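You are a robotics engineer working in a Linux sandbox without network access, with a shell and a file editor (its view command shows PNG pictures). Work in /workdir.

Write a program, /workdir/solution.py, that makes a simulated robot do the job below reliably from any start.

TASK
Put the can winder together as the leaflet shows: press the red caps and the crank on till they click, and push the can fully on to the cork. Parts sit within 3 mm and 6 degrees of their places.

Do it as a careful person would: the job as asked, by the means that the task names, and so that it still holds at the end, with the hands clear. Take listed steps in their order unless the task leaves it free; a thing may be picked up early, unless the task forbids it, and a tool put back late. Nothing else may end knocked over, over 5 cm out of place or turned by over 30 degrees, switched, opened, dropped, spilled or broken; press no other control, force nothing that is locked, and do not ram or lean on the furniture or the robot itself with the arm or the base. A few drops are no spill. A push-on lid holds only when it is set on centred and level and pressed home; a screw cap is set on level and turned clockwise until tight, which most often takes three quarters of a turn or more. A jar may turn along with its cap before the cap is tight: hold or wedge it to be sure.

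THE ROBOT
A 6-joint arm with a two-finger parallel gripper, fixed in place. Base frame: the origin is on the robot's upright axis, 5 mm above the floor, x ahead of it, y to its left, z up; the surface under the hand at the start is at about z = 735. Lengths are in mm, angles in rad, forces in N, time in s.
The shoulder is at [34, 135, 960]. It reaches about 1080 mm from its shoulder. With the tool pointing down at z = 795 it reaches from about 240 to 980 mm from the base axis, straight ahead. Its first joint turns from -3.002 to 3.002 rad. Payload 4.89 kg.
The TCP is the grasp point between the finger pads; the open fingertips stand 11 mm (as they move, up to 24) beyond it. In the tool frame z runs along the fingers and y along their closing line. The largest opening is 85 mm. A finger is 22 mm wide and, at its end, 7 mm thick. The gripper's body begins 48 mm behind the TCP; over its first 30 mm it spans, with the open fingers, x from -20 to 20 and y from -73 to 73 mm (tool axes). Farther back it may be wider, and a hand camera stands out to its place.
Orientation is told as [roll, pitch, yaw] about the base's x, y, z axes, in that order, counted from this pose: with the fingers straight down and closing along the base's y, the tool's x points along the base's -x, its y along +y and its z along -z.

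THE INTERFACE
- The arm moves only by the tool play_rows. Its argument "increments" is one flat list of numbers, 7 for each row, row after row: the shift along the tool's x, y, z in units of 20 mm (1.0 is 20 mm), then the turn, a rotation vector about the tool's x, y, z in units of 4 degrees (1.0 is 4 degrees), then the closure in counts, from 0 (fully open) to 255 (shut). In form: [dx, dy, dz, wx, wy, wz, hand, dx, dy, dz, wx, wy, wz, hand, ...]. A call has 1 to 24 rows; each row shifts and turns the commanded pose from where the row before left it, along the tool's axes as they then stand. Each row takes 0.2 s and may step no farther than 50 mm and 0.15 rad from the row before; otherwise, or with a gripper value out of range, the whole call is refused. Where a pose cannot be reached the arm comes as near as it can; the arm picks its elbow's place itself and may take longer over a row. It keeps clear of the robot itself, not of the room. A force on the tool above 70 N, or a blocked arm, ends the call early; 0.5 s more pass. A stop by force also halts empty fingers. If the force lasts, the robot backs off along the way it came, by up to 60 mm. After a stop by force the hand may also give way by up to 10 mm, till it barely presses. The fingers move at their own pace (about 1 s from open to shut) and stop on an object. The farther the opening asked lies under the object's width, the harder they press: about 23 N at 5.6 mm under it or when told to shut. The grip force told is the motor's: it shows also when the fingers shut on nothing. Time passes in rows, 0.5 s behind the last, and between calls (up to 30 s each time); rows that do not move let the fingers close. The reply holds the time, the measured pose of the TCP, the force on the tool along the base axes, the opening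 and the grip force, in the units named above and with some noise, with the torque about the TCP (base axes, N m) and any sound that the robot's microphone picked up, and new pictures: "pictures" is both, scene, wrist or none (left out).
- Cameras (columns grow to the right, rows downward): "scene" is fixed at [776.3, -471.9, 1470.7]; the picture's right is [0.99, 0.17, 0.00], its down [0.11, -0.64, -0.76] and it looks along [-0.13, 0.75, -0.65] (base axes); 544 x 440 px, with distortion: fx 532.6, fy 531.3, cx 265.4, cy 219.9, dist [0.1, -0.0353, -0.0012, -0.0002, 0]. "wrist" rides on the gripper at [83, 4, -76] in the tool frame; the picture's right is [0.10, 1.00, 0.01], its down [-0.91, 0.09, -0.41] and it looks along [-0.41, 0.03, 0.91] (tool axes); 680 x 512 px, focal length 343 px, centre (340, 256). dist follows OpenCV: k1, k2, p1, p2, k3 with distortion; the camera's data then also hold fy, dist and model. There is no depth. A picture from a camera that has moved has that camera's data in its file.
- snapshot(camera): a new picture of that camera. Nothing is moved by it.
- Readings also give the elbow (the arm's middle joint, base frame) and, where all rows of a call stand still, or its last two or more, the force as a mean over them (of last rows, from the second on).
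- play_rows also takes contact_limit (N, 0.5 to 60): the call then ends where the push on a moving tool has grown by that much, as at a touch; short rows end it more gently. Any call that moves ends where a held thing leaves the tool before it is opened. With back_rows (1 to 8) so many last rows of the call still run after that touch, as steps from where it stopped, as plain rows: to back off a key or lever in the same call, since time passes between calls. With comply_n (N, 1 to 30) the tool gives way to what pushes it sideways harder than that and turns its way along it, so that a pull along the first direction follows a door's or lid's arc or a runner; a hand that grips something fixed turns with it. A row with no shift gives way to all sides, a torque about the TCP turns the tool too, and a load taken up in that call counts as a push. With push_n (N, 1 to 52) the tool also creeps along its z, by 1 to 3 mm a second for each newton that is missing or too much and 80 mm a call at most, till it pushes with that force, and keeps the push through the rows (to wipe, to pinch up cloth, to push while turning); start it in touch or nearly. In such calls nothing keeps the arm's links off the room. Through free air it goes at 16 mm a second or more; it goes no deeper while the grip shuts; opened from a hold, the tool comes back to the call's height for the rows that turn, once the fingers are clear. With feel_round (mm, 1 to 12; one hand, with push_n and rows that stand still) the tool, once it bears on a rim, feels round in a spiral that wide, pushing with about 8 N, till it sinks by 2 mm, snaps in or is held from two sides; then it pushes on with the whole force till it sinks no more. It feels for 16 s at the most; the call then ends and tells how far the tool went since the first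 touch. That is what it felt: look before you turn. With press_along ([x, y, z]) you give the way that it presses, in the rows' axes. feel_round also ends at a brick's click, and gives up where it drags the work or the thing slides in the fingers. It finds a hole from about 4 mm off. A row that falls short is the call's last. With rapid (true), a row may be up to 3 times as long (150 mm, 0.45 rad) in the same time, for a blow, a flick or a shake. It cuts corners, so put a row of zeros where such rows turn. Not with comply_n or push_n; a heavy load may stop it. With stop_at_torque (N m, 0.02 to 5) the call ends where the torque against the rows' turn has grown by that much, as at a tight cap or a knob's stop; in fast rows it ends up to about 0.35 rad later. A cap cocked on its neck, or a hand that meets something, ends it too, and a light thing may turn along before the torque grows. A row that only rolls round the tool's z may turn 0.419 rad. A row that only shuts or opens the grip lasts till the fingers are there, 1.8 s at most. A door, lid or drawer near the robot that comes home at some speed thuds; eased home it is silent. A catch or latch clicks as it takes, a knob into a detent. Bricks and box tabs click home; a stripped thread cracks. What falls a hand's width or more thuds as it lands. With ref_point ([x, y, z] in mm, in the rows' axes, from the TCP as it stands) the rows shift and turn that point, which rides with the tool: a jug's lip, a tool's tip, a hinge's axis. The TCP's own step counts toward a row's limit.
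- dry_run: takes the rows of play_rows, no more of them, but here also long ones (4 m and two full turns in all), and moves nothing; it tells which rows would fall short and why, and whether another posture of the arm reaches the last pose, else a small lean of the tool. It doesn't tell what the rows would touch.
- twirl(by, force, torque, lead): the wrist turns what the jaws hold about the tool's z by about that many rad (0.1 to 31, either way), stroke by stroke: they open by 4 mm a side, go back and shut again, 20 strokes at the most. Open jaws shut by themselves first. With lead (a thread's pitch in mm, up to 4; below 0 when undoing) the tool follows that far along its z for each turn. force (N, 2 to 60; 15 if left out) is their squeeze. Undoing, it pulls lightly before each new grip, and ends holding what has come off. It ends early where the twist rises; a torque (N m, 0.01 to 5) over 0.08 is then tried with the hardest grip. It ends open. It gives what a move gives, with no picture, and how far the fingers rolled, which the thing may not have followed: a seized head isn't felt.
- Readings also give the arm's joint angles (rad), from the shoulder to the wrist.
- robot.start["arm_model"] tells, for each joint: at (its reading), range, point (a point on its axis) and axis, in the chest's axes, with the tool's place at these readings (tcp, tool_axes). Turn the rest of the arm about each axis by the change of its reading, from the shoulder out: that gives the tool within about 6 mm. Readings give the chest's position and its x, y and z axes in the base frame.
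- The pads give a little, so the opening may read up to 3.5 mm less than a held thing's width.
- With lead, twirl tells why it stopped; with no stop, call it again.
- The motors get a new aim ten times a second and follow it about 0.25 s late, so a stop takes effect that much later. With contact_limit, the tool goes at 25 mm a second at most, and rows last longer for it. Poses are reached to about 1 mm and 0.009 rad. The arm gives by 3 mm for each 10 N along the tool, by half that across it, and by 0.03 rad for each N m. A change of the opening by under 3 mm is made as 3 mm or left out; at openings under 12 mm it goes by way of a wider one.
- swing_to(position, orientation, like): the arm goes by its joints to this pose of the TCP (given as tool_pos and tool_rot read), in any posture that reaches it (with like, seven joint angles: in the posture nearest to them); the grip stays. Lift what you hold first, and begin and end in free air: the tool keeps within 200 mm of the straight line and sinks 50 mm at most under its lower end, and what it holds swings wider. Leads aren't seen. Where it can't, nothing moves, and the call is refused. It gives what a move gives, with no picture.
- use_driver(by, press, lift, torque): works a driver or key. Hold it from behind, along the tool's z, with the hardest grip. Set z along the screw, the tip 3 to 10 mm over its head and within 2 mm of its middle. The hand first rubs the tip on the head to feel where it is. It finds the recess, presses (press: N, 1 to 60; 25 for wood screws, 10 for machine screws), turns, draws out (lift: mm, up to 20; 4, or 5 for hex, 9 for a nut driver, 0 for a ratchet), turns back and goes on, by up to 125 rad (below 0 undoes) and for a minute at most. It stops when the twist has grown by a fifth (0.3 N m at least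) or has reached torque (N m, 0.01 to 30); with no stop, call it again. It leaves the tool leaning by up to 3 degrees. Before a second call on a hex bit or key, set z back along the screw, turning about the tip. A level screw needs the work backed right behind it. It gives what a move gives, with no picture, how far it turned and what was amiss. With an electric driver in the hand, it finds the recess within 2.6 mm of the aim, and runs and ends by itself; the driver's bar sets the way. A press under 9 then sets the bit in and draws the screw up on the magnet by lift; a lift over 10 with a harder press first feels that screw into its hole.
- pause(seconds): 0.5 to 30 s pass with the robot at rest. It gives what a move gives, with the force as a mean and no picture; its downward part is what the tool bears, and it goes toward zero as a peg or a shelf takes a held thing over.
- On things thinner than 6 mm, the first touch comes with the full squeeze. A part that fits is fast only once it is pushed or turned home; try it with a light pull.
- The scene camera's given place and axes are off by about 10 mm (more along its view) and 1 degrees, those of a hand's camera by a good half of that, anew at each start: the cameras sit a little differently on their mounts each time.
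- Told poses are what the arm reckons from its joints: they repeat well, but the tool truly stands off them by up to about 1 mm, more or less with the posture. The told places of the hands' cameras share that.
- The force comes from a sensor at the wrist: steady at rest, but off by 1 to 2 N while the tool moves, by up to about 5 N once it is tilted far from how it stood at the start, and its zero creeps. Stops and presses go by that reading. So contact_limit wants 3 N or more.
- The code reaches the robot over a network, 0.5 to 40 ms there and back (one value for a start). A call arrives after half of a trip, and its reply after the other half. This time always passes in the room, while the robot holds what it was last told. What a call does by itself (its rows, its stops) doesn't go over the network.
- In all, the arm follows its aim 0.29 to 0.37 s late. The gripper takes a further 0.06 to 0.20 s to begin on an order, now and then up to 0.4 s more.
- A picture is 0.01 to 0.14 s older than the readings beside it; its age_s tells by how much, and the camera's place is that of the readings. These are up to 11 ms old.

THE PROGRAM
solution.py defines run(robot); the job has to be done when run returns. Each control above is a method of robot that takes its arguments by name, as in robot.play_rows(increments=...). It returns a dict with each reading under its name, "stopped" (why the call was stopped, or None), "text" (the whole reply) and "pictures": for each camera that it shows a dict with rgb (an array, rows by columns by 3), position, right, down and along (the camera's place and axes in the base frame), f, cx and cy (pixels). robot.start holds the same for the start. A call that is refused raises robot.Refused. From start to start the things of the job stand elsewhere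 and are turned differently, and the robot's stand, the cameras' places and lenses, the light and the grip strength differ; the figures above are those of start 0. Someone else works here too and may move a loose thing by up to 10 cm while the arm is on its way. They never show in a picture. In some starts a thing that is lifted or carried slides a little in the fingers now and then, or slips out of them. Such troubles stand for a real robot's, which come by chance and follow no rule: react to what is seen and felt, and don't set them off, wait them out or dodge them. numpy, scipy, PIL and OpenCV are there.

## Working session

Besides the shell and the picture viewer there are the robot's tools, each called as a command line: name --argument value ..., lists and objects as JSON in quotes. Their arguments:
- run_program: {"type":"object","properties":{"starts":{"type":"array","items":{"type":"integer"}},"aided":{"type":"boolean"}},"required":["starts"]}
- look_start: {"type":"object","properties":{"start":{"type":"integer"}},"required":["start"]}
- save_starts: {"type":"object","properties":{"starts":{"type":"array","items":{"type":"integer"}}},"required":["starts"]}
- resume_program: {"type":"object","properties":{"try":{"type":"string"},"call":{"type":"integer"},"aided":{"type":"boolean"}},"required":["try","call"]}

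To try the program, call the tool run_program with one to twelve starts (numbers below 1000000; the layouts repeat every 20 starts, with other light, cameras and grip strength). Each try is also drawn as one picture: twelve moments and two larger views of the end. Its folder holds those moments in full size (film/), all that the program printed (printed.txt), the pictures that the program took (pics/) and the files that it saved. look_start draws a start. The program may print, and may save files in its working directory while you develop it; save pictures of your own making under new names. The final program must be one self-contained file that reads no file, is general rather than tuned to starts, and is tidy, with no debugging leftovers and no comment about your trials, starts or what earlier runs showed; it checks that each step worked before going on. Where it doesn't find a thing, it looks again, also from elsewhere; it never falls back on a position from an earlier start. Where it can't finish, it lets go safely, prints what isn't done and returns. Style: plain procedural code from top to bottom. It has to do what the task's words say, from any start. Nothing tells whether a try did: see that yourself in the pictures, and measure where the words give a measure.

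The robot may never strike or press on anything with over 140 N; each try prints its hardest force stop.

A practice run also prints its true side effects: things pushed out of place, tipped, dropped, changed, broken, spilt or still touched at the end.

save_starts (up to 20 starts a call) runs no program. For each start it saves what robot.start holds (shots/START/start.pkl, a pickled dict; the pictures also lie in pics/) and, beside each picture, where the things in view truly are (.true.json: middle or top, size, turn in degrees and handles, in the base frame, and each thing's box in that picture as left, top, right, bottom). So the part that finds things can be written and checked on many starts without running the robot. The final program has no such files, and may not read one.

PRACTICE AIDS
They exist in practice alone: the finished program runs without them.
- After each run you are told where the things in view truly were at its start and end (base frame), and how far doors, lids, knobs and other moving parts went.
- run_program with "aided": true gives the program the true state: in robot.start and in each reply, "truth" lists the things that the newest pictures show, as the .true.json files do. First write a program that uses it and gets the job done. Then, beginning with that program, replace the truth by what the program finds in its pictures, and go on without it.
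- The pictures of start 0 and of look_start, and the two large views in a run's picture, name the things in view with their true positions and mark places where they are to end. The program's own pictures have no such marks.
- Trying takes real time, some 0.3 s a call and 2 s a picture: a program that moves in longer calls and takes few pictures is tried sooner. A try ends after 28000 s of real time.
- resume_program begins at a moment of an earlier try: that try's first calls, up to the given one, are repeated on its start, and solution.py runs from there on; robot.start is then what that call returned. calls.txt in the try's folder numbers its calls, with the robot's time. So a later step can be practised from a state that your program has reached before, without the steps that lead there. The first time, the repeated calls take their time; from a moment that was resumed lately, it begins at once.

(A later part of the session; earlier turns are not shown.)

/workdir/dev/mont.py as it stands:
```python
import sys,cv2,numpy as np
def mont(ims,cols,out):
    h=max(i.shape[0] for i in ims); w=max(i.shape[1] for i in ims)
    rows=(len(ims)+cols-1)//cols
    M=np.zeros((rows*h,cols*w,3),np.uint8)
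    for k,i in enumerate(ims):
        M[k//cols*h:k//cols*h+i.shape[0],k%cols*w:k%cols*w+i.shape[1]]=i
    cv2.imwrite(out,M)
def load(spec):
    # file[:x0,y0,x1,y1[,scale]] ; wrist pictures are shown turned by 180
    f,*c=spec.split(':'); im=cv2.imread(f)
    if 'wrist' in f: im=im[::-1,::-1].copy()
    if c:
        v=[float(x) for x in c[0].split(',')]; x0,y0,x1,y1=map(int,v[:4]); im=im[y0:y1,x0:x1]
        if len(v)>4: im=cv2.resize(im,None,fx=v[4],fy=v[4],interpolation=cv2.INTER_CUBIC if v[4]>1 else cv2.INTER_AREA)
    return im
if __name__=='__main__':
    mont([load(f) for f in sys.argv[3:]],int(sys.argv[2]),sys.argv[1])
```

run_program --starts '[0,1,2,3,4,5,6,7,8,9,10,11]' --aided true

```text
start 0: the program ran to its end; ended at 27 s after 9 calls; force stops 0; side effects: none; picture: runs/006_start0/film.png
truly, at the start (base frame, mm): slotted post middle [601.0, 251.0, 793.0], turned 67.0 degrees; slotted post middle [974.0, 36.0, 785.0], turned -171.0 degrees; winder spindle middle [446.0, 437.0, 767.0], turned -135.0 degrees; edged can middle [788.0, 102.0, 766.0], turned 45.0 degrees; twine spool middle [849.0, 169.0, 771.0], turned -170.0 degrees; green twine guide middle [894.0, 83.0, 786.0], turned -37.0 degrees; red post cap middle [534.0, 319.0, 751.0], turned -150.0 degrees; red post cap middle [450.0, 638.0, 748.0], turned -16.0 degrees; crank middle [565.0, 491.0, 755.0], turned 1.0 degrees; winder base middle [693.0, 321.0, 781.0], turned -45.0 degrees; blue work board middle [680.0, 321.0, 753.0], turned -45.0 degrees
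truly, at the end (base frame, mm): slotted post middle [601.0, 251.0, 793.0], turned 67.0 degrees; slotted post middle [974.0, 36.0, 785.0], turned -171.0 degrees; winder spindle middle [446.0, 437.0, 767.0], turned -135.0 degrees; edged can middle [788.0, 102.0, 766.0], turned 45.0 degrees; twine spool middle [849.0, 169.0, 771.0], turned -170.0 degrees; green twine guide middle [894.0, 83.0, 786.0], turned -37.0 degrees; red post cap middle [534.0, 319.0, 751.0], turned -150.0 degrees; red post cap middle [450.0, 638.0, 748.0], turned -16.0 degrees; crank middle [565.0, 491.0, 755.0], turned 1.0 degrees; winder base middle [693.0, 321.0, 781.0], turned -45.0 degrees; blue work board middle [680.0, 321.0, 753.0], turned -45.0 degrees
9

start 1: the program ran to its end; ended at 28 s after 9 calls; force stops 0; side effects: none; picture: runs/006_start1/film.png
truly, at the start (base frame, mm): slotted post middle [768.0, 151.0, 800.0], turned 129.0 degrees; slotted post middle [617.0, 123.0, 751.0], turned -8.0 degrees; winder spindle middle [332.0, 530.0, 773.0], turned -130.0 degrees; edged can middle [704.0, 222.0, 773.0], turned 50.0 degrees; twine spool middle [719.0, 309.0, 778.0], turned -55.0 degrees; green twine guide middle [806.0, 171.0, 793.0], turned 118.0 degrees; red post cap middle [393.0, 579.0, 758.0], turned -17.0 degrees; red post cap middle [399.0, 740.0, 758.0], turned 119.0 degrees; crank middle [463.0, 584.0, 761.0], turned 10.0 degrees; winder base middle [591.0, 434.0, 788.0], turned -40.0 degrees; blue work board middle [577.0, 433.0, 760.0], turned -40.0 degrees
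truly, at the end (base frame, mm): slotted post middle [768.0, 151.0, 800.0], turned 129.0 degrees; slotted post middle [617.0, 123.0, 751.0], turned -8.0 degrees; winder spindle middle [332.0, 530.0, 773.0], turned -130.0 degrees; edged can middle [704.0, 222.0, 773.0], turned 50.0 degrees; twine spool middle [719.0, 309.0, 778.0], turned -55.0 degrees; green twine guide middle [806.0, 171.0, 793.0], turned 118.0 degrees; red post cap middle [393.0, 579.0, 758.0], turned -17.0 degrees; red post cap middle [399.0, 740.0, 758.0], turned 119.0 degrees; crank middle [463.0, 584.0, 761.0], turned 10.0 degrees; winder base middle [591.0, 434.0, 788.0], turned -40.0 degrees; blue work board middle [577.0, 433.0, 760.0], turned -40.0 degrees; can winder leaflet middle [765.0, 602.0, 874.0], turned -41.0 degrees
9

start 2: the program ran to its end; ended at 28 s after 9 calls; force stops 0; side effects: none; picture: runs/006_start2/film.png
truly, at the start (base frame, mm): slotted post middle [788.0, 218.0, 807.0], turned -128.0 degrees; slotted post middle [460.0, 312.0, 807.0], turned -147.0 degrees; winder spindle middle [271.0, 528.0, 779.0], turned -132.0 degrees; edged can middle [652.0, 189.0, 779.0], turned 48.0 degrees; twine spool middle [670.0, 324.0, 784.0], turned 167.0 degrees; green twine guide middle [763.0, 172.0, 800.0], turned 24.0 degrees; red post cap middle [308.0, 566.0, 763.0], turned -152.0 degrees; red post cap middle [347.0, 376.0, 759.0], turned -99.0 degrees; crank middle [411.0, 609.0, 766.0], turned 62.0 degrees; winder base middle [540.0, 417.0, 794.0], turned -42.0 degrees; blue work board middle [526.0, 417.0, 765.0], turned -42.0 degrees
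truly, at the end (base frame, mm): slotted post middle [788.0, 218.0, 807.0], turned -128.0 degrees; slotted post middle [460.0, 312.0, 807.0], turned -147.0 degrees; winder spindle middle [271.0, 528.0, 779.0], turned -132.0 degrees; edged can middle [652.0, 189.0, 779.0], turned 48.0 degrees; twine spool middle [670.0, 324.0, 784.0], turned 167.0 degrees; green twine guide middle [763.0, 172.0, 800.0], turned 24.0 degrees; red post cap middle [308.0, 566.0, 763.0], turned -152.0 degrees; red post cap middle [347.0, 376.0, 759.0], turned -99.0 degrees; crank middle [411.0, 609.0, 766.0], turned 62.0 degrees; winder base middle [540.0, 417.0, 794.0], turned -42.0 degrees; blue work board middle [526.0, 417.0, 765.0], turned -42.0 degrees
9

start 3: the program ran to its end; ended at 28 s after 9 calls; force stops 0; side effects: none; picture: runs/006_start3/film.png
truly, at the start (base frame, mm): slotted post middle [1053.0, -29.0, 750.0], turned -83.0 degrees; slotted post middle [763.0, 131.0, 801.0], turned 125.0 degrees; winder spindle middle [470.0, 430.0, 773.0], turned -125.0 degrees; edged can middle [820.0, 61.0, 773.0], turned 43.0 degrees; twine spool middle [855.0, 214.0, 778.0], turned 53.0 degrees; green twine guide middle [928.0, 13.0, 793.0], turned 17.0 degrees; red post cap middle [498.0, 603.0, 757.0], turned 124.0 degrees; red post cap middle [631.0, 533.0, 757.0], turned -117.0 degrees; crank middle [593.0, 471.0, 761.0], turned -178.0 degrees
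truly, at the end (base frame, mm): slotted post middle [1053.0, -29.0, 750.0], turned -83.0 degrees; slotted post middle [763.0, 131.0, 801.0], turned 125.0 degrees; winder spindle middle [470.0, 430.0, 773.0], turned -125.0 degrees; edged can middle [820.0, 61.0, 773.0], turned 43.0 degrees; twine spool middle [855.0, 214.0, 778.0], turned 53.0 degrees; green twine guide middle [928.0, 13.0, 793.0], turned 17.0 degrees; red post cap middle [498.0, 603.0, 757.0], turned 124.0 degrees; red post cap middle [631.0, 533.0, 757.0], turned -117.0 degrees; crank middle [593.0, 471.0, 761.0], turned -178.0 degrees; winder base middle [722.0, 300.0, 788.0], turned -47.0 degrees; blue work board middle [708.0, 301.0, 759.0], turned -47.0 degrees; can winder leaflet middle [895.0, 474.0, 873.0], turned -47.0 degrees
9

start 4: the program ran to its end; ended at 27 s after 9 calls; force stops 0; side effects: none; picture: runs/006_start4/film.png
truly, at the start (base frame, mm): slotted post middle [620.0, -373.0, 796.0], turned 127.0 degrees; slotted post middle [508.0, -284.0, 796.0], turned -5.0 degrees; winder spindle middle [519.0, 130.0, 769.0], turned -177.0 degrees; edged can middle [548.0, -358.0, 769.0], turned 3.0 degrees; twine spool middle [618.0, -305.0, 774.0], turned 88.0 degrees; green twine guide middle [613.0, -425.0, 789.0], turned -139.0 degrees; red post cap middle [689.0, 197.0, 753.0], turned -95.0 degrees; red post cap middle [697.0, 279.0, 750.0], turned -41.0 degrees; crank middle [636.0, 96.0, 756.0], turned 11.0 degrees; winder base middle [626.0, -127.0, 783.0], turned -87.0 degrees; blue work board middle [616.0, -118.0, 755.0], turned -87.0 degrees; can winder leaflet middle [864.0, -120.0, 869.0], turned -87.0 degrees
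truly, at the end (base frame, mm): slotted post middle [620.0, -373.0, 796.0], turned 127.0 degrees; slotted post middle [508.0, -284.0, 796.0], turned -5.0 degrees; winder spindle middle [519.0, 130.0, 769.0], turned -177.0 degrees; edged can middle [548.0, -358.0, 769.0], turned 3.0 degrees; twine spool middle [618.0, -305.0, 774.0], turned 88.0 degrees; green twine guide middle [613.0, -425.0, 789.0], turned -139.0 degrees; red post cap middle [689.0, 197.0, 753.0], turned -95.0 degrees; red post cap middle [697.0, 279.0, 750.0], turned -41.0 degrees; crank middle [636.0, 96.0, 756.0], turned 11.0 degrees; winder base middle [626.0, -127.0, 783.0], turned -87.0 degrees; blue work board middle [616.0, -118.0, 755.0], turned -87.0 degrees; can winder leaflet middle [864.0, -120.0, 869.0], turned -87.0 degrees
9

start 5: the program ran to its end; ended at 27 s after 9 calls; force stops 0; side effects: none; picture: runs/006_start5/film.png
truly, at the start (base frame, mm): slotted post middle [541.0, 122.0, 755.0], turned 121.0 degrees; slotted post middle [805.0, -26.0, 795.0], turned -145.0 degrees; winder spindle middle [434.0, 444.0, 767.0], turned -139.0 degrees; edged can middle [773.0, 63.0, 767.0], turned 41.0 degrees; twine spool middle [870.0, 222.0, 772.0], turned -162.0 degrees; green twine guide middle [856.0, 29.0, 788.0], turned 119.0 degrees; red post cap middle [448.0, 600.0, 751.0], turned -160.0 degrees; red post cap middle [590.0, 582.0, 751.0], turned 155.0 degrees; crank middle [578.0, 509.0, 754.0], turned -166.0 degrees
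truly, at the end (base frame, mm): slotted post middle [541.0, 122.0, 755.0], turned 121.0 degrees; slotted post middle [805.0, -26.0, 795.0], turned -145.0 degrees; winder spindle middle [434.0, 444.0, 767.0], turned -139.0 degrees; edged can middle [773.0, 63.0, 767.0], turned 41.0 degrees; twine spool middle [870.0, 222.0, 772.0], turned -162.0 degrees; green twine guide middle [856.0, 29.0, 788.0], turned 119.0 degrees; red post cap middle [448.0, 600.0, 751.0], turned -160.0 degrees; red post cap middle [590.0, 582.0, 751.0], turned 155.0 degrees; crank middle [578.0, 509.0, 754.0], turned -166.0 degrees; winder base middle [688.0, 302.0, 783.0], turned -49.0 degrees; blue work board middle [674.0, 303.0, 753.0], turned -49.0 degrees
9

start 6: the program ran to its end; ended at 28 s after 9 calls; force stops 0; side effects: none; picture: runs/006_start6/film.png
truly, at the start (base frame, mm): slotted post middle [935.0, 238.0, 807.0], turned -94.0 degrees; slotted post middle [947.0, 306.0, 807.0], turned 49.0 degrees; winder spindle middle [356.0, 573.0, 778.0], turned -128.0 degrees; edged can middle [765.0, 262.0, 778.0], turned 52.0 degrees; twine spool middle [831.0, 380.0, 783.0], turned -108.0 degrees; green twine guide middle [853.0, 255.0, 799.0], turned -137.0 degrees; red post cap middle [333.0, 692.0, 762.0], turned 53.0 degrees; red post cap middle [486.0, 547.0, 762.0], turned -10.0 degrees; crank middle [482.0, 659.0, 765.0], turned 137.0 degrees; blue work board middle [621.0, 481.0, 764.0], turned -38.0 degrees; winder base middle [635.0, 483.0, 794.0], turned -38.0 degrees
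truly, at the end (base frame, mm): slotted post middle [935.0, 238.0, 807.0], turned -94.0 degrees; slotted post middle [947.0, 306.0, 807.0], turned 49.0 degrees; winder spindle middle [356.0, 573.0, 778.0], turned -128.0 degrees; edged can middle [765.0, 262.0, 778.0], turned 52.0 degrees; twine spool middle [831.0, 380.0, 783.0], turned -108.0 degrees; green twine guide middle [853.0, 255.0, 799.0], turned -137.0 degrees; red post cap middle [333.0, 692.0, 762.0], turned 53.0 degrees; red post cap middle [486.0, 547.0, 762.0], turned -10.0 degrees; crank middle [482.0, 659.0, 765.0], turned 137.0 degrees; winder base middle [635.0, 483.0, 794.0], turned -38.0 degrees; blue work board middle [621.0, 481.0, 764.0], turned -38.0 degrees
9

start 7: the program ran to its end; ended at 28 s after 9 calls; force stops 0; side effects: none; picture: runs/006_start7/film.png
truly, at the start (base frame, mm): slotted post middle [1019.0, 63.0, 782.0], turned 21.0 degrees; slotted post middle [1028.0, 172.0, 790.0], turned 123.0 degrees; winder spindle middle [502.0, 467.0, 764.0], turned -137.0 degrees; edged can middle [830.0, 121.0, 764.0], turned 43.0 degrees; twine spool middle [876.0, 168.0, 769.0], turned 92.0 degrees; green twine guide middle [909.0, 84.0, 783.0], turned 172.0 degrees; red post cap middle [565.0, 506.0, 749.0], turned 12.0 degrees; red post cap middle [498.0, 651.0, 746.0], turned -158.0 degrees; crank middle [628.0, 523.0, 752.0], turned 44.0 degrees
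truly, at the end (base frame, mm): slotted post middle [1019.0, 63.0, 782.0], turned 21.0 degrees; slotted post middle [1028.0, 172.0, 790.0], turned 123.0 degrees; edged can middle [830.0, 121.0, 764.0], turned 43.0 degrees; twine spool middle [876.0, 168.0, 769.0], turned 92.0 degrees; green twine guide middle [909.0, 84.0, 783.0], turned 172.0 degrees; red post cap middle [498.0, 651.0, 746.0], turned -158.0 degrees; winder base middle [744.0, 342.0, 778.0], turned -47.0 degrees; blue work board middle [731.0, 343.0, 751.0], turned -47.0 degrees; can winder leaflet middle [918.0, 515.0, 865.0], turned -47.0 degrees
9

start 8: the program ran to its end; ended at 28 s after 9 calls; force stops 0; side effects: none; picture: runs/006_start8/film.png
truly, at the start (base frame, mm): slotted post middle [843.0, 60.0, 805.0], turned -94.0 degrees; slotted post middle [667.0, -1.0, 755.0], turned 53.0 degrees; winder spindle middle [459.0, 405.0, 778.0], turned -139.0 degrees; edged can middle [786.0, 37.0, 778.0], turned 41.0 degrees; twine spool middle [871.0, 184.0, 783.0], turned -178.0 degrees; green twine guide middle [879.0, -21.0, 798.0], turned 156.0 degrees; red post cap middle [426.0, 548.0, 761.0], turned -112.0 degrees; red post cap middle [496.0, 484.0, 762.0], turned 20.0 degrees; crank middle [591.0, 445.0, 765.0], turned -29.0 degrees
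truly, at the end (base frame, mm): slotted post middle [843.0, 60.0, 805.0], turned -94.0 degrees; slotted post middle [667.0, -1.0, 755.0], turned 53.0 degrees; winder spindle middle [459.0, 405.0, 778.0], turned -139.0 degrees; edged can middle [786.0, 37.0, 778.0], turned 41.0 degrees; twine spool middle [871.0, 184.0, 783.0], turned -178.0 degrees; green twine guide middle [879.0, -21.0, 798.0], turned 156.0 degrees; red post cap middle [426.0, 548.0, 761.0], turned -112.0 degrees; red post cap middle [496.0, 484.0, 762.0], turned 20.0 degrees; crank middle [591.0, 445.0, 765.0], turned -29.0 degrees; winder base middle [705.0, 269.0, 793.0], turned -49.0 degrees; blue work board middle [691.0, 269.0, 764.0], turned -49.0 degrees
9

start 9: the program ran to its end; ended at 27 s after 9 calls; force stops 0; side effects: none; picture: runs/006_start9/film.png
truly, at the start (base frame, mm): slotted post middle [764.0, 73.0, 788.0], turned -107.0 degrees; slotted post middle [823.0, 184.0, 788.0], turned 146.0 degrees; winder spindle middle [332.0, 488.0, 762.0], turned 47.0 degrees; edged can middle [689.0, 167.0, 762.0], turned 47.0 degrees; twine spool middle [708.0, 260.0, 767.0], turned 143.0 degrees; green twine guide middle [773.0, 159.0, 781.0], turned -53.0 degrees; red post cap middle [345.0, 571.0, 747.0], turned 33.0 degrees; red post cap middle [417.0, 628.0, 747.0], turned 121.0 degrees; crank middle [454.0, 526.0, 750.0], turned 1.0 degrees
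truly, at the end (base frame, mm): slotted post middle [764.0, 73.0, 788.0], turned -107.0 degrees; slotted post middle [823.0, 184.0, 788.0], turned 146.0 degrees; edged can middle [689.0, 167.0, 762.0], turned 47.0 degrees; twine spool middle [708.0, 260.0, 767.0], turned 143.0 degrees; green twine guide middle [773.0, 159.0, 781.0], turned -53.0 degrees; winder base middle [584.0, 382.0, 776.0], turned -43.0 degrees; blue work board middle [571.0, 382.0, 748.0], turned -43.0 degrees; can winder leaflet middle [741.0, 566.0, 863.0], turned -44.0 degrees
9

start 10: the program ran to its end; ended at 28 s after 9 calls; force stops 0; side effects: none; picture: runs/006_start10/film.png
truly, at the start (base frame, mm): slotted post middle [602.0, 257.0, 792.0], turned 137.0 degrees; slotted post middle [967.0, 92.0, 783.0], turned -71.0 degrees; winder spindle middle [361.0, 489.0, 764.0], turned -131.0 degrees; edged can middle [746.0, 166.0, 764.0], turned 49.0 degrees; twine spool middle [788.0, 289.0, 769.0], turned -5.0 degrees; green twine guide middle [853.0, 111.0, 785.0], turned 106.0 degrees; red post cap middle [427.0, 645.0, 748.0], turned 27.0 degrees; red post cap middle [308.0, 648.0, 744.0], turned 148.0 degrees; crank middle [481.0, 534.0, 751.0], turned 23.0 degrees
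truly, at the end (base frame, mm): slotted post middle [602.0, 257.0, 792.0], turned 137.0 degrees; slotted post middle [967.0, 92.0, 783.0], turned -71.0 degrees; winder spindle middle [361.0, 489.0, 764.0], turned -131.0 degrees; edged can middle [746.0, 166.0, 764.0], turned 49.0 degrees; twine spool middle [788.0, 289.0, 769.0], turned -5.0 degrees; green twine guide middle [853.0, 111.0, 785.0], turned 106.0 degrees; crank middle [481.0, 534.0, 751.0], turned 23.0 degrees; winder base middle [629.0, 388.0, 779.0], turned -41.0 degrees; blue work board middle [615.0, 387.0, 750.0], turned -41.0 degrees
9

start 11: the program ran to its end; ended at 27 s after 9 calls; force stops 0; side effects: none; picture: runs/006_start11/film.png
truly, at the start (base frame, mm): slotted post middle [525.0, 151.0, 757.0], turned 52.0 degrees; slotted post middle [831.0, 109.0, 808.0], turned 140.0 degrees; winder spindle middle [324.0, 507.0, 780.0], turned -134.0 degrees; edged can middle [689.0, 159.0, 780.0], turned 46.0 degrees; twine spool middle [768.0, 328.0, 785.0], turned 33.0 degrees; green twine guide middle [796.0, 148.0, 801.0], turned -76.0 degrees; red post cap middle [347.0, 636.0, 764.0], turned -5.0 degrees; red post cap middle [463.0, 677.0, 764.0], turned 10.0 degrees; crank middle [464.0, 556.0, 767.0], turned 41.0 degrees; winder base middle [586.0, 388.0, 795.0], turned -44.0 degrees; blue work board middle [572.0, 388.0, 766.0], turned -44.0 degrees
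truly, at the end (base frame, mm): slotted post middle [525.0, 151.0, 757.0], turned 52.0 degrees; slotted post middle [831.0, 109.0, 808.0], turned 140.0 degrees; winder spindle middle [324.0, 507.0, 780.0], turned -134.0 degrees; edged can middle [689.0, 159.0, 780.0], turned 46.0 degrees; twine spool middle [768.0, 328.0, 785.0], turned 33.0 degrees; green twine guide middle [796.0, 148.0, 801.0], turned -76.0 degrees; red post cap middle [347.0, 636.0, 764.0], turned -5.0 degrees; red post cap middle [463.0, 677.0, 764.0], turned 10.0 degrees; crank middle [464.0, 556.0, 767.0], turned 41.0 degrees; winder base middle [586.0, 388.0, 795.0], turned -44.0 degrees; blue work board middle [572.0, 388.0, 766.0], turned -44.0 degrees; can winder leaflet middle [750.0, 570.0, 880.0], turned -44.0 degrees
9
```

run_program --starts '[12,13,14,15,16,17,18,19,23,27,32,38]' --aided true

```text
start 12: the program ran to its end; ended at 27 s after 9 calls; force stops 0; side effects: none; picture: runs/007_start12/film.png
truly, at the start (base frame, mm): slotted post middle [882.0, 329.0, 790.0], turned -82.0 degrees; slotted post middle [953.0, 316.0, 790.0], turned -121.0 degrees; winder spindle middle [400.0, 508.0, 763.0], turned -130.0 degrees; edged can middle [777.0, 204.0, 763.0], turned 50.0 degrees; twine spool middle [818.0, 325.0, 768.0], turned -9.0 degrees; green twine guide middle [888.0, 173.0, 783.0], turned 143.0 degrees; red post cap middle [461.0, 714.0, 747.0], turned 80.0 degrees; red post cap middle [543.0, 692.0, 743.0], turned -118.0 degrees; crank middle [539.0, 581.0, 751.0], turned 19.0 degrees; winder base middle [660.0, 416.0, 778.0], turned -40.0 degrees; blue work board middle [647.0, 414.0, 749.0], turned -40.0 degrees
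truly, at the end (base frame, mm): slotted post middle [882.0, 329.0, 790.0], turned -82.0 degrees; slotted post middle [953.0, 316.0, 790.0], turned -121.0 degrees; winder spindle middle [400.0, 508.0, 763.0], turned -130.0 degrees; edged can middle [777.0, 204.0, 763.0], turned 50.0 degrees; twine spool middle [818.0, 325.0, 768.0], turned -9.0 degrees; green twine guide middle [888.0, 173.0, 783.0], turned 143.0 degrees; red post cap middle [461.0, 714.0, 747.0], turned 80.0 degrees; winder base middle [660.0, 416.0, 778.0], turned -40.0 degrees; blue work board middle [647.0, 414.0, 749.0], turned -40.0 degrees
9

start 13: the program ran to its end; ended at 27 s after 9 calls; force stops 0; side effects: none; picture: runs/007_start13/film.png
truly, at the start (base frame, mm): slotted post middle [921.0, -46.0, 799.0], turned 75.0 degrees; slotted post middle [606.0, 1.0, 747.0], turned -94.0 degrees; winder spindle middle [427.0, 366.0, 771.0], turned -138.0 degrees; edged can middle [778.0, -9.0, 771.0], turned 42.0 degrees; twine spool middle [830.0, 112.0, 776.0], turned -119.0 degrees; green twine guide middle [862.0, -70.0, 792.0], turned -18.0 degrees; red post cap middle [464.0, 499.0, 754.0], turned -80.0 degrees; red post cap middle [614.0, 492.0, 754.0], turned -21.0 degrees; crank middle [552.0, 434.0, 758.0], turned 177.0 degrees; winder base middle [687.0, 230.0, 786.0], turned -48.0 degrees; blue work board middle [673.0, 231.0, 756.0], turned -48.0 degrees
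truly, at the end (base frame, mm): slotted post middle [921.0, -46.0, 799.0], turned 75.0 degrees; slotted post middle [606.0, 1.0, 747.0], turned -94.0 degrees; edged can middle [778.0, -9.0, 771.0], turned 42.0 degrees; twine spool middle [830.0, 112.0, 776.0], turned -119.0 degrees; green twine guide middle [862.0, -70.0, 792.0], turned -18.0 degrees; red post cap middle [614.0, 492.0, 754.0], turned -21.0 degrees; crank middle [552.0, 434.0, 758.0], turned 177.0 degrees; winder base middle [687.0, 230.0, 786.0], turned -48.0 degrees; blue work board middle [673.0, 231.0, 756.0], turned -48.0 degrees
9

start 14: the program ran to its end; ended at 29 s after 9 calls; force stops 0; side effects: none; picture: runs/007_start14/film.png
truly, at the start (base frame, mm): slotted post middle [724.0, 16.0, 809.0], turned 114.0 degrees; slotted post middle [616.0, -50.0, 809.0], turned 91.0 degrees; winder spindle middle [495.0, 584.0, 781.0], turned -138.0 degrees; edged can middle [557.0, 84.0, 781.0], turned 8.0 degrees; twine spool middle [672.0, 162.0, 786.0], turned 17.0 degrees; green twine guide middle [635.0, -15.0, 801.0], turned 153.0 degrees; red post cap middle [571.0, 691.0, 764.0], turned 154.0 degrees; red post cap middle [543.0, 608.0, 764.0], turned 31.0 degrees; crank middle [635.0, 559.0, 768.0], turned -57.0 degrees
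truly, at the end (base frame, mm): slotted post middle [724.0, 16.0, 809.0], turned 114.0 degrees; slotted post middle [616.0, -50.0, 809.0], turned 91.0 degrees; winder spindle middle [495.0, 584.0, 781.0], turned -138.0 degrees; edged can middle [557.0, 84.0, 781.0], turned 8.0 degrees; twine spool middle [672.0, 162.0, 786.0], turned 17.0 degrees; green twine guide middle [635.0, -15.0, 801.0], turned 153.0 degrees; red post cap middle [571.0, 691.0, 764.0], turned 154.0 degrees; red post cap middle [543.0, 608.0, 764.0], turned 31.0 degrees; crank middle [635.0, 559.0, 768.0], turned -57.0 degrees; winder base middle [625.0, 323.0, 796.0], turned -84.0 degrees; blue work board middle [614.0, 332.0, 766.0], turned -84.0 degrees; can winder leaflet middle [867.0, 360.0, 879.0], turned -84.0 degrees
9

start 15: the program ran to its end; ended at 29 s after 9 calls; force stops 0; side effects: none; picture: runs/007_start15/film.png
truly, at the start (base frame, mm): slotted post middle [518.0, 531.0, 803.0], turned -76.0 degrees; slotted post middle [335.0, 455.0, 803.0], turned -172.0 degrees; winder spindle middle [6.0, 518.0, 776.0], turned -97.0 degrees; edged can middle [486.0, 466.0, 776.0], turned 83.0 degrees; twine spool middle [442.0, 531.0, 781.0], turned 142.0 degrees; green twine guide middle [578.0, 523.0, 796.0], turned 101.0 degrees; red post cap middle [14.0, 452.0, 757.0], turned -47.0 degrees; red post cap middle [-143.0, 607.0, 752.0], turned 94.0 degrees; crank middle [76.0, 631.0, 764.0], turned 24.0 degrees
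truly, at the end (base frame, mm): slotted post middle [518.0, 531.0, 803.0], turned -76.0 degrees; slotted post middle [335.0, 455.0, 803.0], turned -172.0 degrees; winder spindle middle [6.0, 518.0, 776.0], turned -97.0 degrees; edged can middle [486.0, 466.0, 776.0], turned 83.0 degrees; twine spool middle [442.0, 531.0, 781.0], turned 142.0 degrees; green twine guide middle [578.0, 523.0, 796.0], turned 101.0 degrees; red post cap middle [14.0, 452.0, 757.0], turned -47.0 degrees; red post cap middle [-143.0, 607.0, 752.0], turned 94.0 degrees; crank middle [76.0, 631.0, 764.0], turned 24.0 degrees; winder base middle [274.0, 580.0, 791.0], turned -7.0 degrees; blue work board middle [264.0, 572.0, 763.0], turned -7.0 degrees; can winder leaflet middle [321.0, 812.0, 877.0], turned -7.0 degrees
9

start 16: the program ran to its end; ended at 27 s after 9 calls; force stops 0; side effects: none; picture: runs/007_start16/film.png
truly, at the start (base frame, mm): slotted post middle [831.0, 8.0, 798.0], turned 121.0 degrees; slotted post middle [1029.0, 113.0, 798.0], turned -59.0 degrees; winder spindle middle [490.0, 419.0, 771.0], turned -137.0 degrees; edged can middle [824.0, 74.0, 771.0], turned 43.0 degrees; twine spool middle [833.0, 175.0, 776.0], turned -30.0 degrees; green twine guide middle [907.0, 50.0, 791.0], turned -143.0 degrees; red post cap middle [549.0, 561.0, 756.0], turned 54.0 degrees; red post cap middle [653.0, 579.0, 753.0], turned 179.0 degrees; crank middle [602.0, 478.0, 759.0], turned 177.0 degrees; winder base middle [735.0, 296.0, 786.0], turned -47.0 degrees; blue work board middle [722.0, 296.0, 758.0], turned -47.0 degrees
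truly, at the end (base frame, mm): slotted post middle [831.0, 8.0, 798.0], turned 121.0 degrees; slotted post middle [1029.0, 113.0, 798.0], turned -59.0 degrees; winder spindle middle [490.0, 419.0, 771.0], turned -137.0 degrees; edged can middle [824.0, 74.0, 771.0], turned 43.0 degrees; twine spool middle [833.0, 175.0, 776.0], turned -30.0 degrees; green twine guide middle [907.0, 50.0, 791.0], turned -143.0 degrees; red post cap middle [549.0, 561.0, 756.0], turned 54.0 degrees; red post cap middle [653.0, 579.0, 753.0], turned 179.0 degrees; crank middle [602.0, 478.0, 759.0], turned 177.0 degrees; winder base middle [735.0, 296.0, 786.0], turned -47.0 degrees; blue work board middle [722.0, 296.0, 758.0], turned -47.0 degrees; can winder leaflet middle [907.0, 471.0, 872.0], turned -47.0 degrees
9

start 17: the program ran to its end; ended at 27 s after 9 calls; force stops 0; side effects: none; picture: runs/007_start17/film.png
truly, at the start (base frame, mm): slotted post middle [570.0, 260.0, 807.0], turned 98.0 degrees; slotted post middle [860.0, 205.0, 807.0], turned 13.0 degrees; winder spindle middle [313.0, 529.0, 780.0], turned -132.0 degrees; edged can middle [686.0, 197.0, 780.0], turned 47.0 degrees; twine spool middle [709.0, 294.0, 785.0], turned 54.0 degrees; green twine guide middle [780.0, 170.0, 800.0], turned -34.0 degrees; red post cap middle [402.0, 623.0, 764.0], turned -38.0 degrees; red post cap middle [318.0, 709.0, 764.0], turned 112.0 degrees; crank middle [454.0, 583.0, 767.0], turned 36.0 degrees; winder base middle [577.0, 420.0, 795.0], turned -42.0 degrees; blue work board middle [563.0, 420.0, 766.0], turned -42.0 degrees
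truly, at the end (base frame, mm): slotted post middle [570.0, 260.0, 807.0], turned 98.0 degrees; slotted post middle [860.0, 205.0, 807.0], turned 13.0 degrees; winder spindle middle [313.0, 529.0, 780.0], turned -132.0 degrees; edged can middle [686.0, 197.0, 780.0], turned 47.0 degrees; twine spool middle [709.0, 294.0, 785.0], turned 54.0 degrees; green twine guide middle [780.0, 170.0, 800.0], turned -34.0 degrees; red post cap middle [402.0, 623.0, 764.0], turned -38.0 degrees; red post cap middle [318.0, 709.0, 764.0], turned 112.0 degrees; crank middle [454.0, 583.0, 767.0], turned 36.0 degrees; winder base middle [577.0, 420.0, 795.0], turned -42.0 degrees; blue work board middle [563.0, 420.0, 766.0], turned -42.0 degrees; can winder leaflet middle [735.0, 607.0, 879.0], turned -42.0 degrees
9

start 18: the program ran to its end; ended at 28 s after 9 calls; force stops 0; side effects: none; picture: runs/007_start18/film.png
truly, at the start (base frame, mm): slotted post middle [380.0, -286.0, 741.0], turned -153.0 degrees; slotted post middle [826.0, -420.0, 741.0], turned 8.0 degrees; winder spindle middle [531.0, 94.0, 763.0], turned 179.0 degrees; edged can middle [525.0, -394.0, 763.0], turned -1.0 degrees; twine spool middle [621.0, -354.0, 768.0], turned 45.0 degrees; green twine guide middle [589.0, -474.0, 783.0], turned -78.0 degrees; red post cap middle [487.0, -99.0, 748.0], turned -115.0 degrees; red post cap middle [610.0, 191.0, 748.0], turned -77.0 degrees; crank middle [651.0, 37.0, 751.0], turned -10.0 degrees; winder base middle [620.0, -170.0, 778.0], turned -91.0 degrees; blue work board middle [610.0, -160.0, 750.0], turned -91.0 degrees
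truly, at the end (base frame, mm): slotted post middle [380.0, -286.0, 741.0], turned -153.0 degrees; slotted post middle [826.0, -420.0, 741.0], turned 8.0 degrees; winder spindle middle [531.0, 94.0, 763.0], turned 179.0 degrees; edged can middle [525.0, -394.0, 763.0], turned -1.0 degrees; twine spool middle [621.0, -354.0, 768.0], turned 45.0 degrees; green twine guide middle [589.0, -474.0, 783.0], turned -78.0 degrees; red post cap middle [487.0, -99.0, 748.0], turned -115.0 degrees; red post cap middle [610.0, 191.0, 748.0], turned -77.0 degrees; crank middle [651.0, 37.0, 751.0], turned -10.0 degrees; winder base middle [620.0, -170.0, 778.0], turned -91.0 degrees; blue work board middle [610.0, -160.0, 750.0], turned -91.0 degrees
9

start 19: the program ran to its end; ended at 27 s after 9 calls; force stops 0; side effects: none; picture: runs/007_start19/film.png
truly, at the start (base frame, mm): slotted post middle [902.0, 115.0, 811.0], turned -167.0 degrees; slotted post middle [810.0, 71.0, 811.0], turned -1.0 degrees; winder spindle middle [374.0, 455.0, 783.0], turned -130.0 degrees; edged can middle [764.0, 132.0, 783.0], turned 50.0 degrees; twine spool middle [836.0, 311.0, 788.0], turned 164.0 degrees; green twine guide middle [870.0, 77.0, 804.0], turned -7.0 degrees; red post cap middle [437.0, 605.0, 767.0], turned 144.0 degrees; red post cap middle [452.0, 472.0, 767.0], turned 21.0 degrees; crank middle [519.0, 528.0, 770.0], turned -129.0 degrees
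truly, at the end (base frame, mm): slotted post middle [902.0, 115.0, 811.0], turned -167.0 degrees; slotted post middle [810.0, 71.0, 811.0], turned -1.0 degrees; winder spindle middle [374.0, 455.0, 783.0], turned -130.0 degrees; edged can middle [764.0, 132.0, 783.0], turned 50.0 degrees; twine spool middle [836.0, 311.0, 788.0], turned 164.0 degrees; green twine guide middle [870.0, 77.0, 804.0], turned -7.0 degrees; red post cap middle [452.0, 472.0, 767.0], turned 21.0 degrees; crank middle [519.0, 528.0, 770.0], turned -129.0 degrees; winder base middle [645.0, 355.0, 798.0], turned -40.0 degrees; blue work board middle [631.0, 354.0, 769.0], turned -40.0 degrees
9

start 23: the program ran to its end; ended at 27 s after 9 calls; force stops 0; side effects: none; picture: runs/007_start23/film.png
truly, at the start (base frame, mm): slotted post middle [1044.0, -36.0, 750.0], turned -2.0 degrees; slotted post middle [763.0, 131.0, 801.0], turned 125.0 degrees; winder spindle middle [470.0, 430.0, 773.0], turned -124.0 degrees; edged can middle [820.0, 61.0, 773.0], turned 43.0 degrees; twine spool middle [855.0, 214.0, 778.0], turned 53.0 degrees; green twine guide middle [928.0, 13.0, 793.0], turned 17.0 degrees; red post cap middle [498.0, 603.0, 757.0], turned 124.0 degrees; red post cap middle [631.0, 533.0, 757.0], turned -117.0 degrees; crank middle [593.0, 471.0, 761.0], turned -178.0 degrees; winder base middle [722.0, 300.0, 788.0], turned -47.0 degrees; blue work board middle [708.0, 301.0, 759.0], turned -47.0 degrees
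truly, at the end (base frame, mm): slotted post middle [1044.0, -36.0, 750.0], turned -2.0 degrees; slotted post middle [763.0, 131.0, 801.0], turned 125.0 degrees; winder spindle middle [470.0, 430.0, 773.0], turned -124.0 degrees; edged can middle [820.0, 61.0, 773.0], turned 43.0 degrees; twine spool middle [855.0, 214.0, 778.0], turned 53.0 degrees; green twine guide middle [928.0, 13.0, 793.0], turned 17.0 degrees; red post cap middle [631.0, 533.0, 757.0], turned -117.0 degrees; crank middle [593.0, 471.0, 761.0], turned -178.0 degrees; winder base middle [722.0, 300.0, 788.0], turned -47.0 degrees; blue work board middle [708.0, 301.0, 759.0], turned -47.0 degrees; can winder leaflet middle [895.0, 474.0, 873.0], turned -47.0 degrees
9

start 27: the program ran to its end; ended at 28 s after 9 calls; force stops 0; side effects: none; picture: runs/007_start27/film.png
truly, at the start (base frame, mm): slotted post middle [1019.0, 63.0, 782.0], turned 21.0 degrees; slotted post middle [1028.0, 171.0, 790.0], turned 123.0 degrees; winder spindle middle [502.0, 467.0, 764.0], turned -137.0 degrees; edged can middle [830.0, 120.0, 764.0], turned 43.0 degrees; twine spool middle [876.0, 168.0, 769.0], turned 92.0 degrees; green twine guide middle [909.0, 84.0, 783.0], turned 172.0 degrees; red post cap middle [565.0, 506.0, 749.0], turned 12.0 degrees; red post cap middle [498.0, 651.0, 746.0], turned -158.0 degrees; crank middle [628.0, 523.0, 752.0], turned 44.0 degrees
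truly, at the end (base frame, mm): slotted post middle [1019.0, 63.0, 782.0], turned 21.0 degrees; slotted post middle [1028.0, 171.0, 790.0], turned 123.0 degrees; edged can middle [830.0, 120.0, 764.0], turned 43.0 degrees; twine spool middle [876.0, 168.0, 769.0], turned 92.0 degrees; green twine guide middle [909.0, 84.0, 783.0], turned 172.0 degrees; red post cap middle [498.0, 651.0, 746.0], turned -158.0 degrees; winder base middle [744.0, 342.0, 778.0], turned -47.0 degrees; blue work board middle [731.0, 342.0, 751.0], turned -47.0 degrees; can winder leaflet middle [918.0, 515.0, 865.0], turned -47.0 degrees
9

start 32: the program ran to its end; ended at 28 s after 9 calls; force stops 0; side effects: none; picture: runs/007_start32/film.png
truly, at the start (base frame, mm): slotted post middle [882.0, 329.0, 790.0], turned -82.0 degrees; slotted post middle [953.0, 316.0, 790.0], turned -121.0 degrees; winder spindle middle [400.0, 508.0, 763.0], turned -130.0 degrees; edged can middle [777.0, 204.0, 763.0], turned 50.0 degrees; twine spool middle [818.0, 325.0, 768.0], turned -9.0 degrees; green twine guide middle [888.0, 173.0, 783.0], turned 143.0 degrees; red post cap middle [461.0, 714.0, 747.0], turned 80.0 degrees; red post cap middle [542.0, 691.0, 743.0], turned -121.0 degrees; crank middle [539.0, 581.0, 751.0], turned 19.0 degrees; winder base middle [660.0, 416.0, 778.0], turned -40.0 degrees; blue work board middle [647.0, 414.0, 749.0], turned -40.0 degrees
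truly, at the end (base frame, mm): slotted post middle [882.0, 329.0, 790.0], turned -82.0 degrees; slotted post middle [953.0, 316.0, 790.0], turned -121.0 degrees; edged can middle [777.0, 204.0, 763.0], turned 50.0 degrees; twine spool middle [818.0, 325.0, 768.0], turned -9.0 degrees; green twine guide middle [888.0, 173.0, 783.0], turned 143.0 degrees; winder base middle [660.0, 416.0, 778.0], turned -40.0 degrees; blue work board middle [647.0, 414.0, 749.0], turned -40.0 degrees; can winder leaflet middle [821.0, 592.0, 864.0], turned -40.0 degrees
9

start 38: the program ran to its end; ended at 27 s after 9 calls; force stops 0; side effects: none; picture: runs/007_start38/film.png
truly, at the start (base frame, mm): slotted post middle [372.0, -292.0, 741.0], turned -139.0 degrees; slotted post middle [842.0, -428.0, 741.0], turned 8.0 degrees; winder spindle middle [531.0, 94.0, 763.0], turned 179.0 degrees; edged can middle [525.0, -394.0, 763.0], turned -1.0 degrees; twine spool middle [621.0, -354.0, 768.0], turned 45.0 degrees; green twine guide middle [589.0, -474.0, 783.0], turned -78.0 degrees; red post cap middle [487.0, -99.0, 748.0], turned -115.0 degrees; red post cap middle [610.0, 191.0, 748.0], turned -77.0 degrees; crank middle [651.0, 37.0, 751.0], turned -10.0 degrees; winder base middle [620.0, -170.0, 778.0], turned -91.0 degrees; blue work board middle [610.0, -160.0, 750.0], turned -91.0 degrees; can winder leaflet middle [862.0, -166.0, 864.0], turned -91.0 degrees
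truly, at the end (base frame, mm): slotted post middle [372.0, -292.0, 741.0], turned -139.0 degrees; slotted post middle [842.0, -428.0, 741.0], turned 8.0 degrees; winder spindle middle [531.0, 94.0, 763.0], turned 179.0 degrees; edged can middle [525.0, -394.0, 763.0], turned -1.0 degrees; twine spool middle [621.0, -354.0, 768.0], turned 45.0 degrees; green twine guide middle [589.0, -474.0, 783.0], turned -78.0 degrees; red post cap middle [487.0, -99.0, 748.0], turned -115.0 degrees; red post cap middle [610.0, 191.0, 748.0], turned -77.0 degrees; crank middle [651.0, 37.0, 751.0], turned -10.0 degrees; winder base middle [620.0, -170.0, 778.0], turned -91.0 degrees; blue work board middle [610.0, -160.0, 750.0], turned -91.0 degrees; can winder leaflet middle [862.0, -166.0, 864.0], turned -91.0 degrees
9
```

```bash
cd /workdir; python3 dev/mont.py view/a.png 3 $(for i in 1 2 3 4 5 6 7 8 9; do echo runs/007_start12/pics/00${i}_wrist.png:0,0,680,512,0.72; done)
```

```text
[ WARN:0@0.033] global loadsave.cpp:275 findDecoder imread_('runs/007_start12/pics/003_wrist.png'): can't open/read file: check file path/integrity
Traceback (most recent call last):
  File "/workdir/dev/mont.py", line 18, in <module>
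    mont([load(f) for f in sys.argv[3:]],int(sys.argv[2]),sys.argv[1])
          ~~~~^^^
  File "/workdir/dev/mont.py", line 12, in load
    if 'wrist' in f: im=im[::-1,::-1].copy()
                        ~~^^^^^^^^^^^
TypeError: 'NoneType' object is not subscriptable
```

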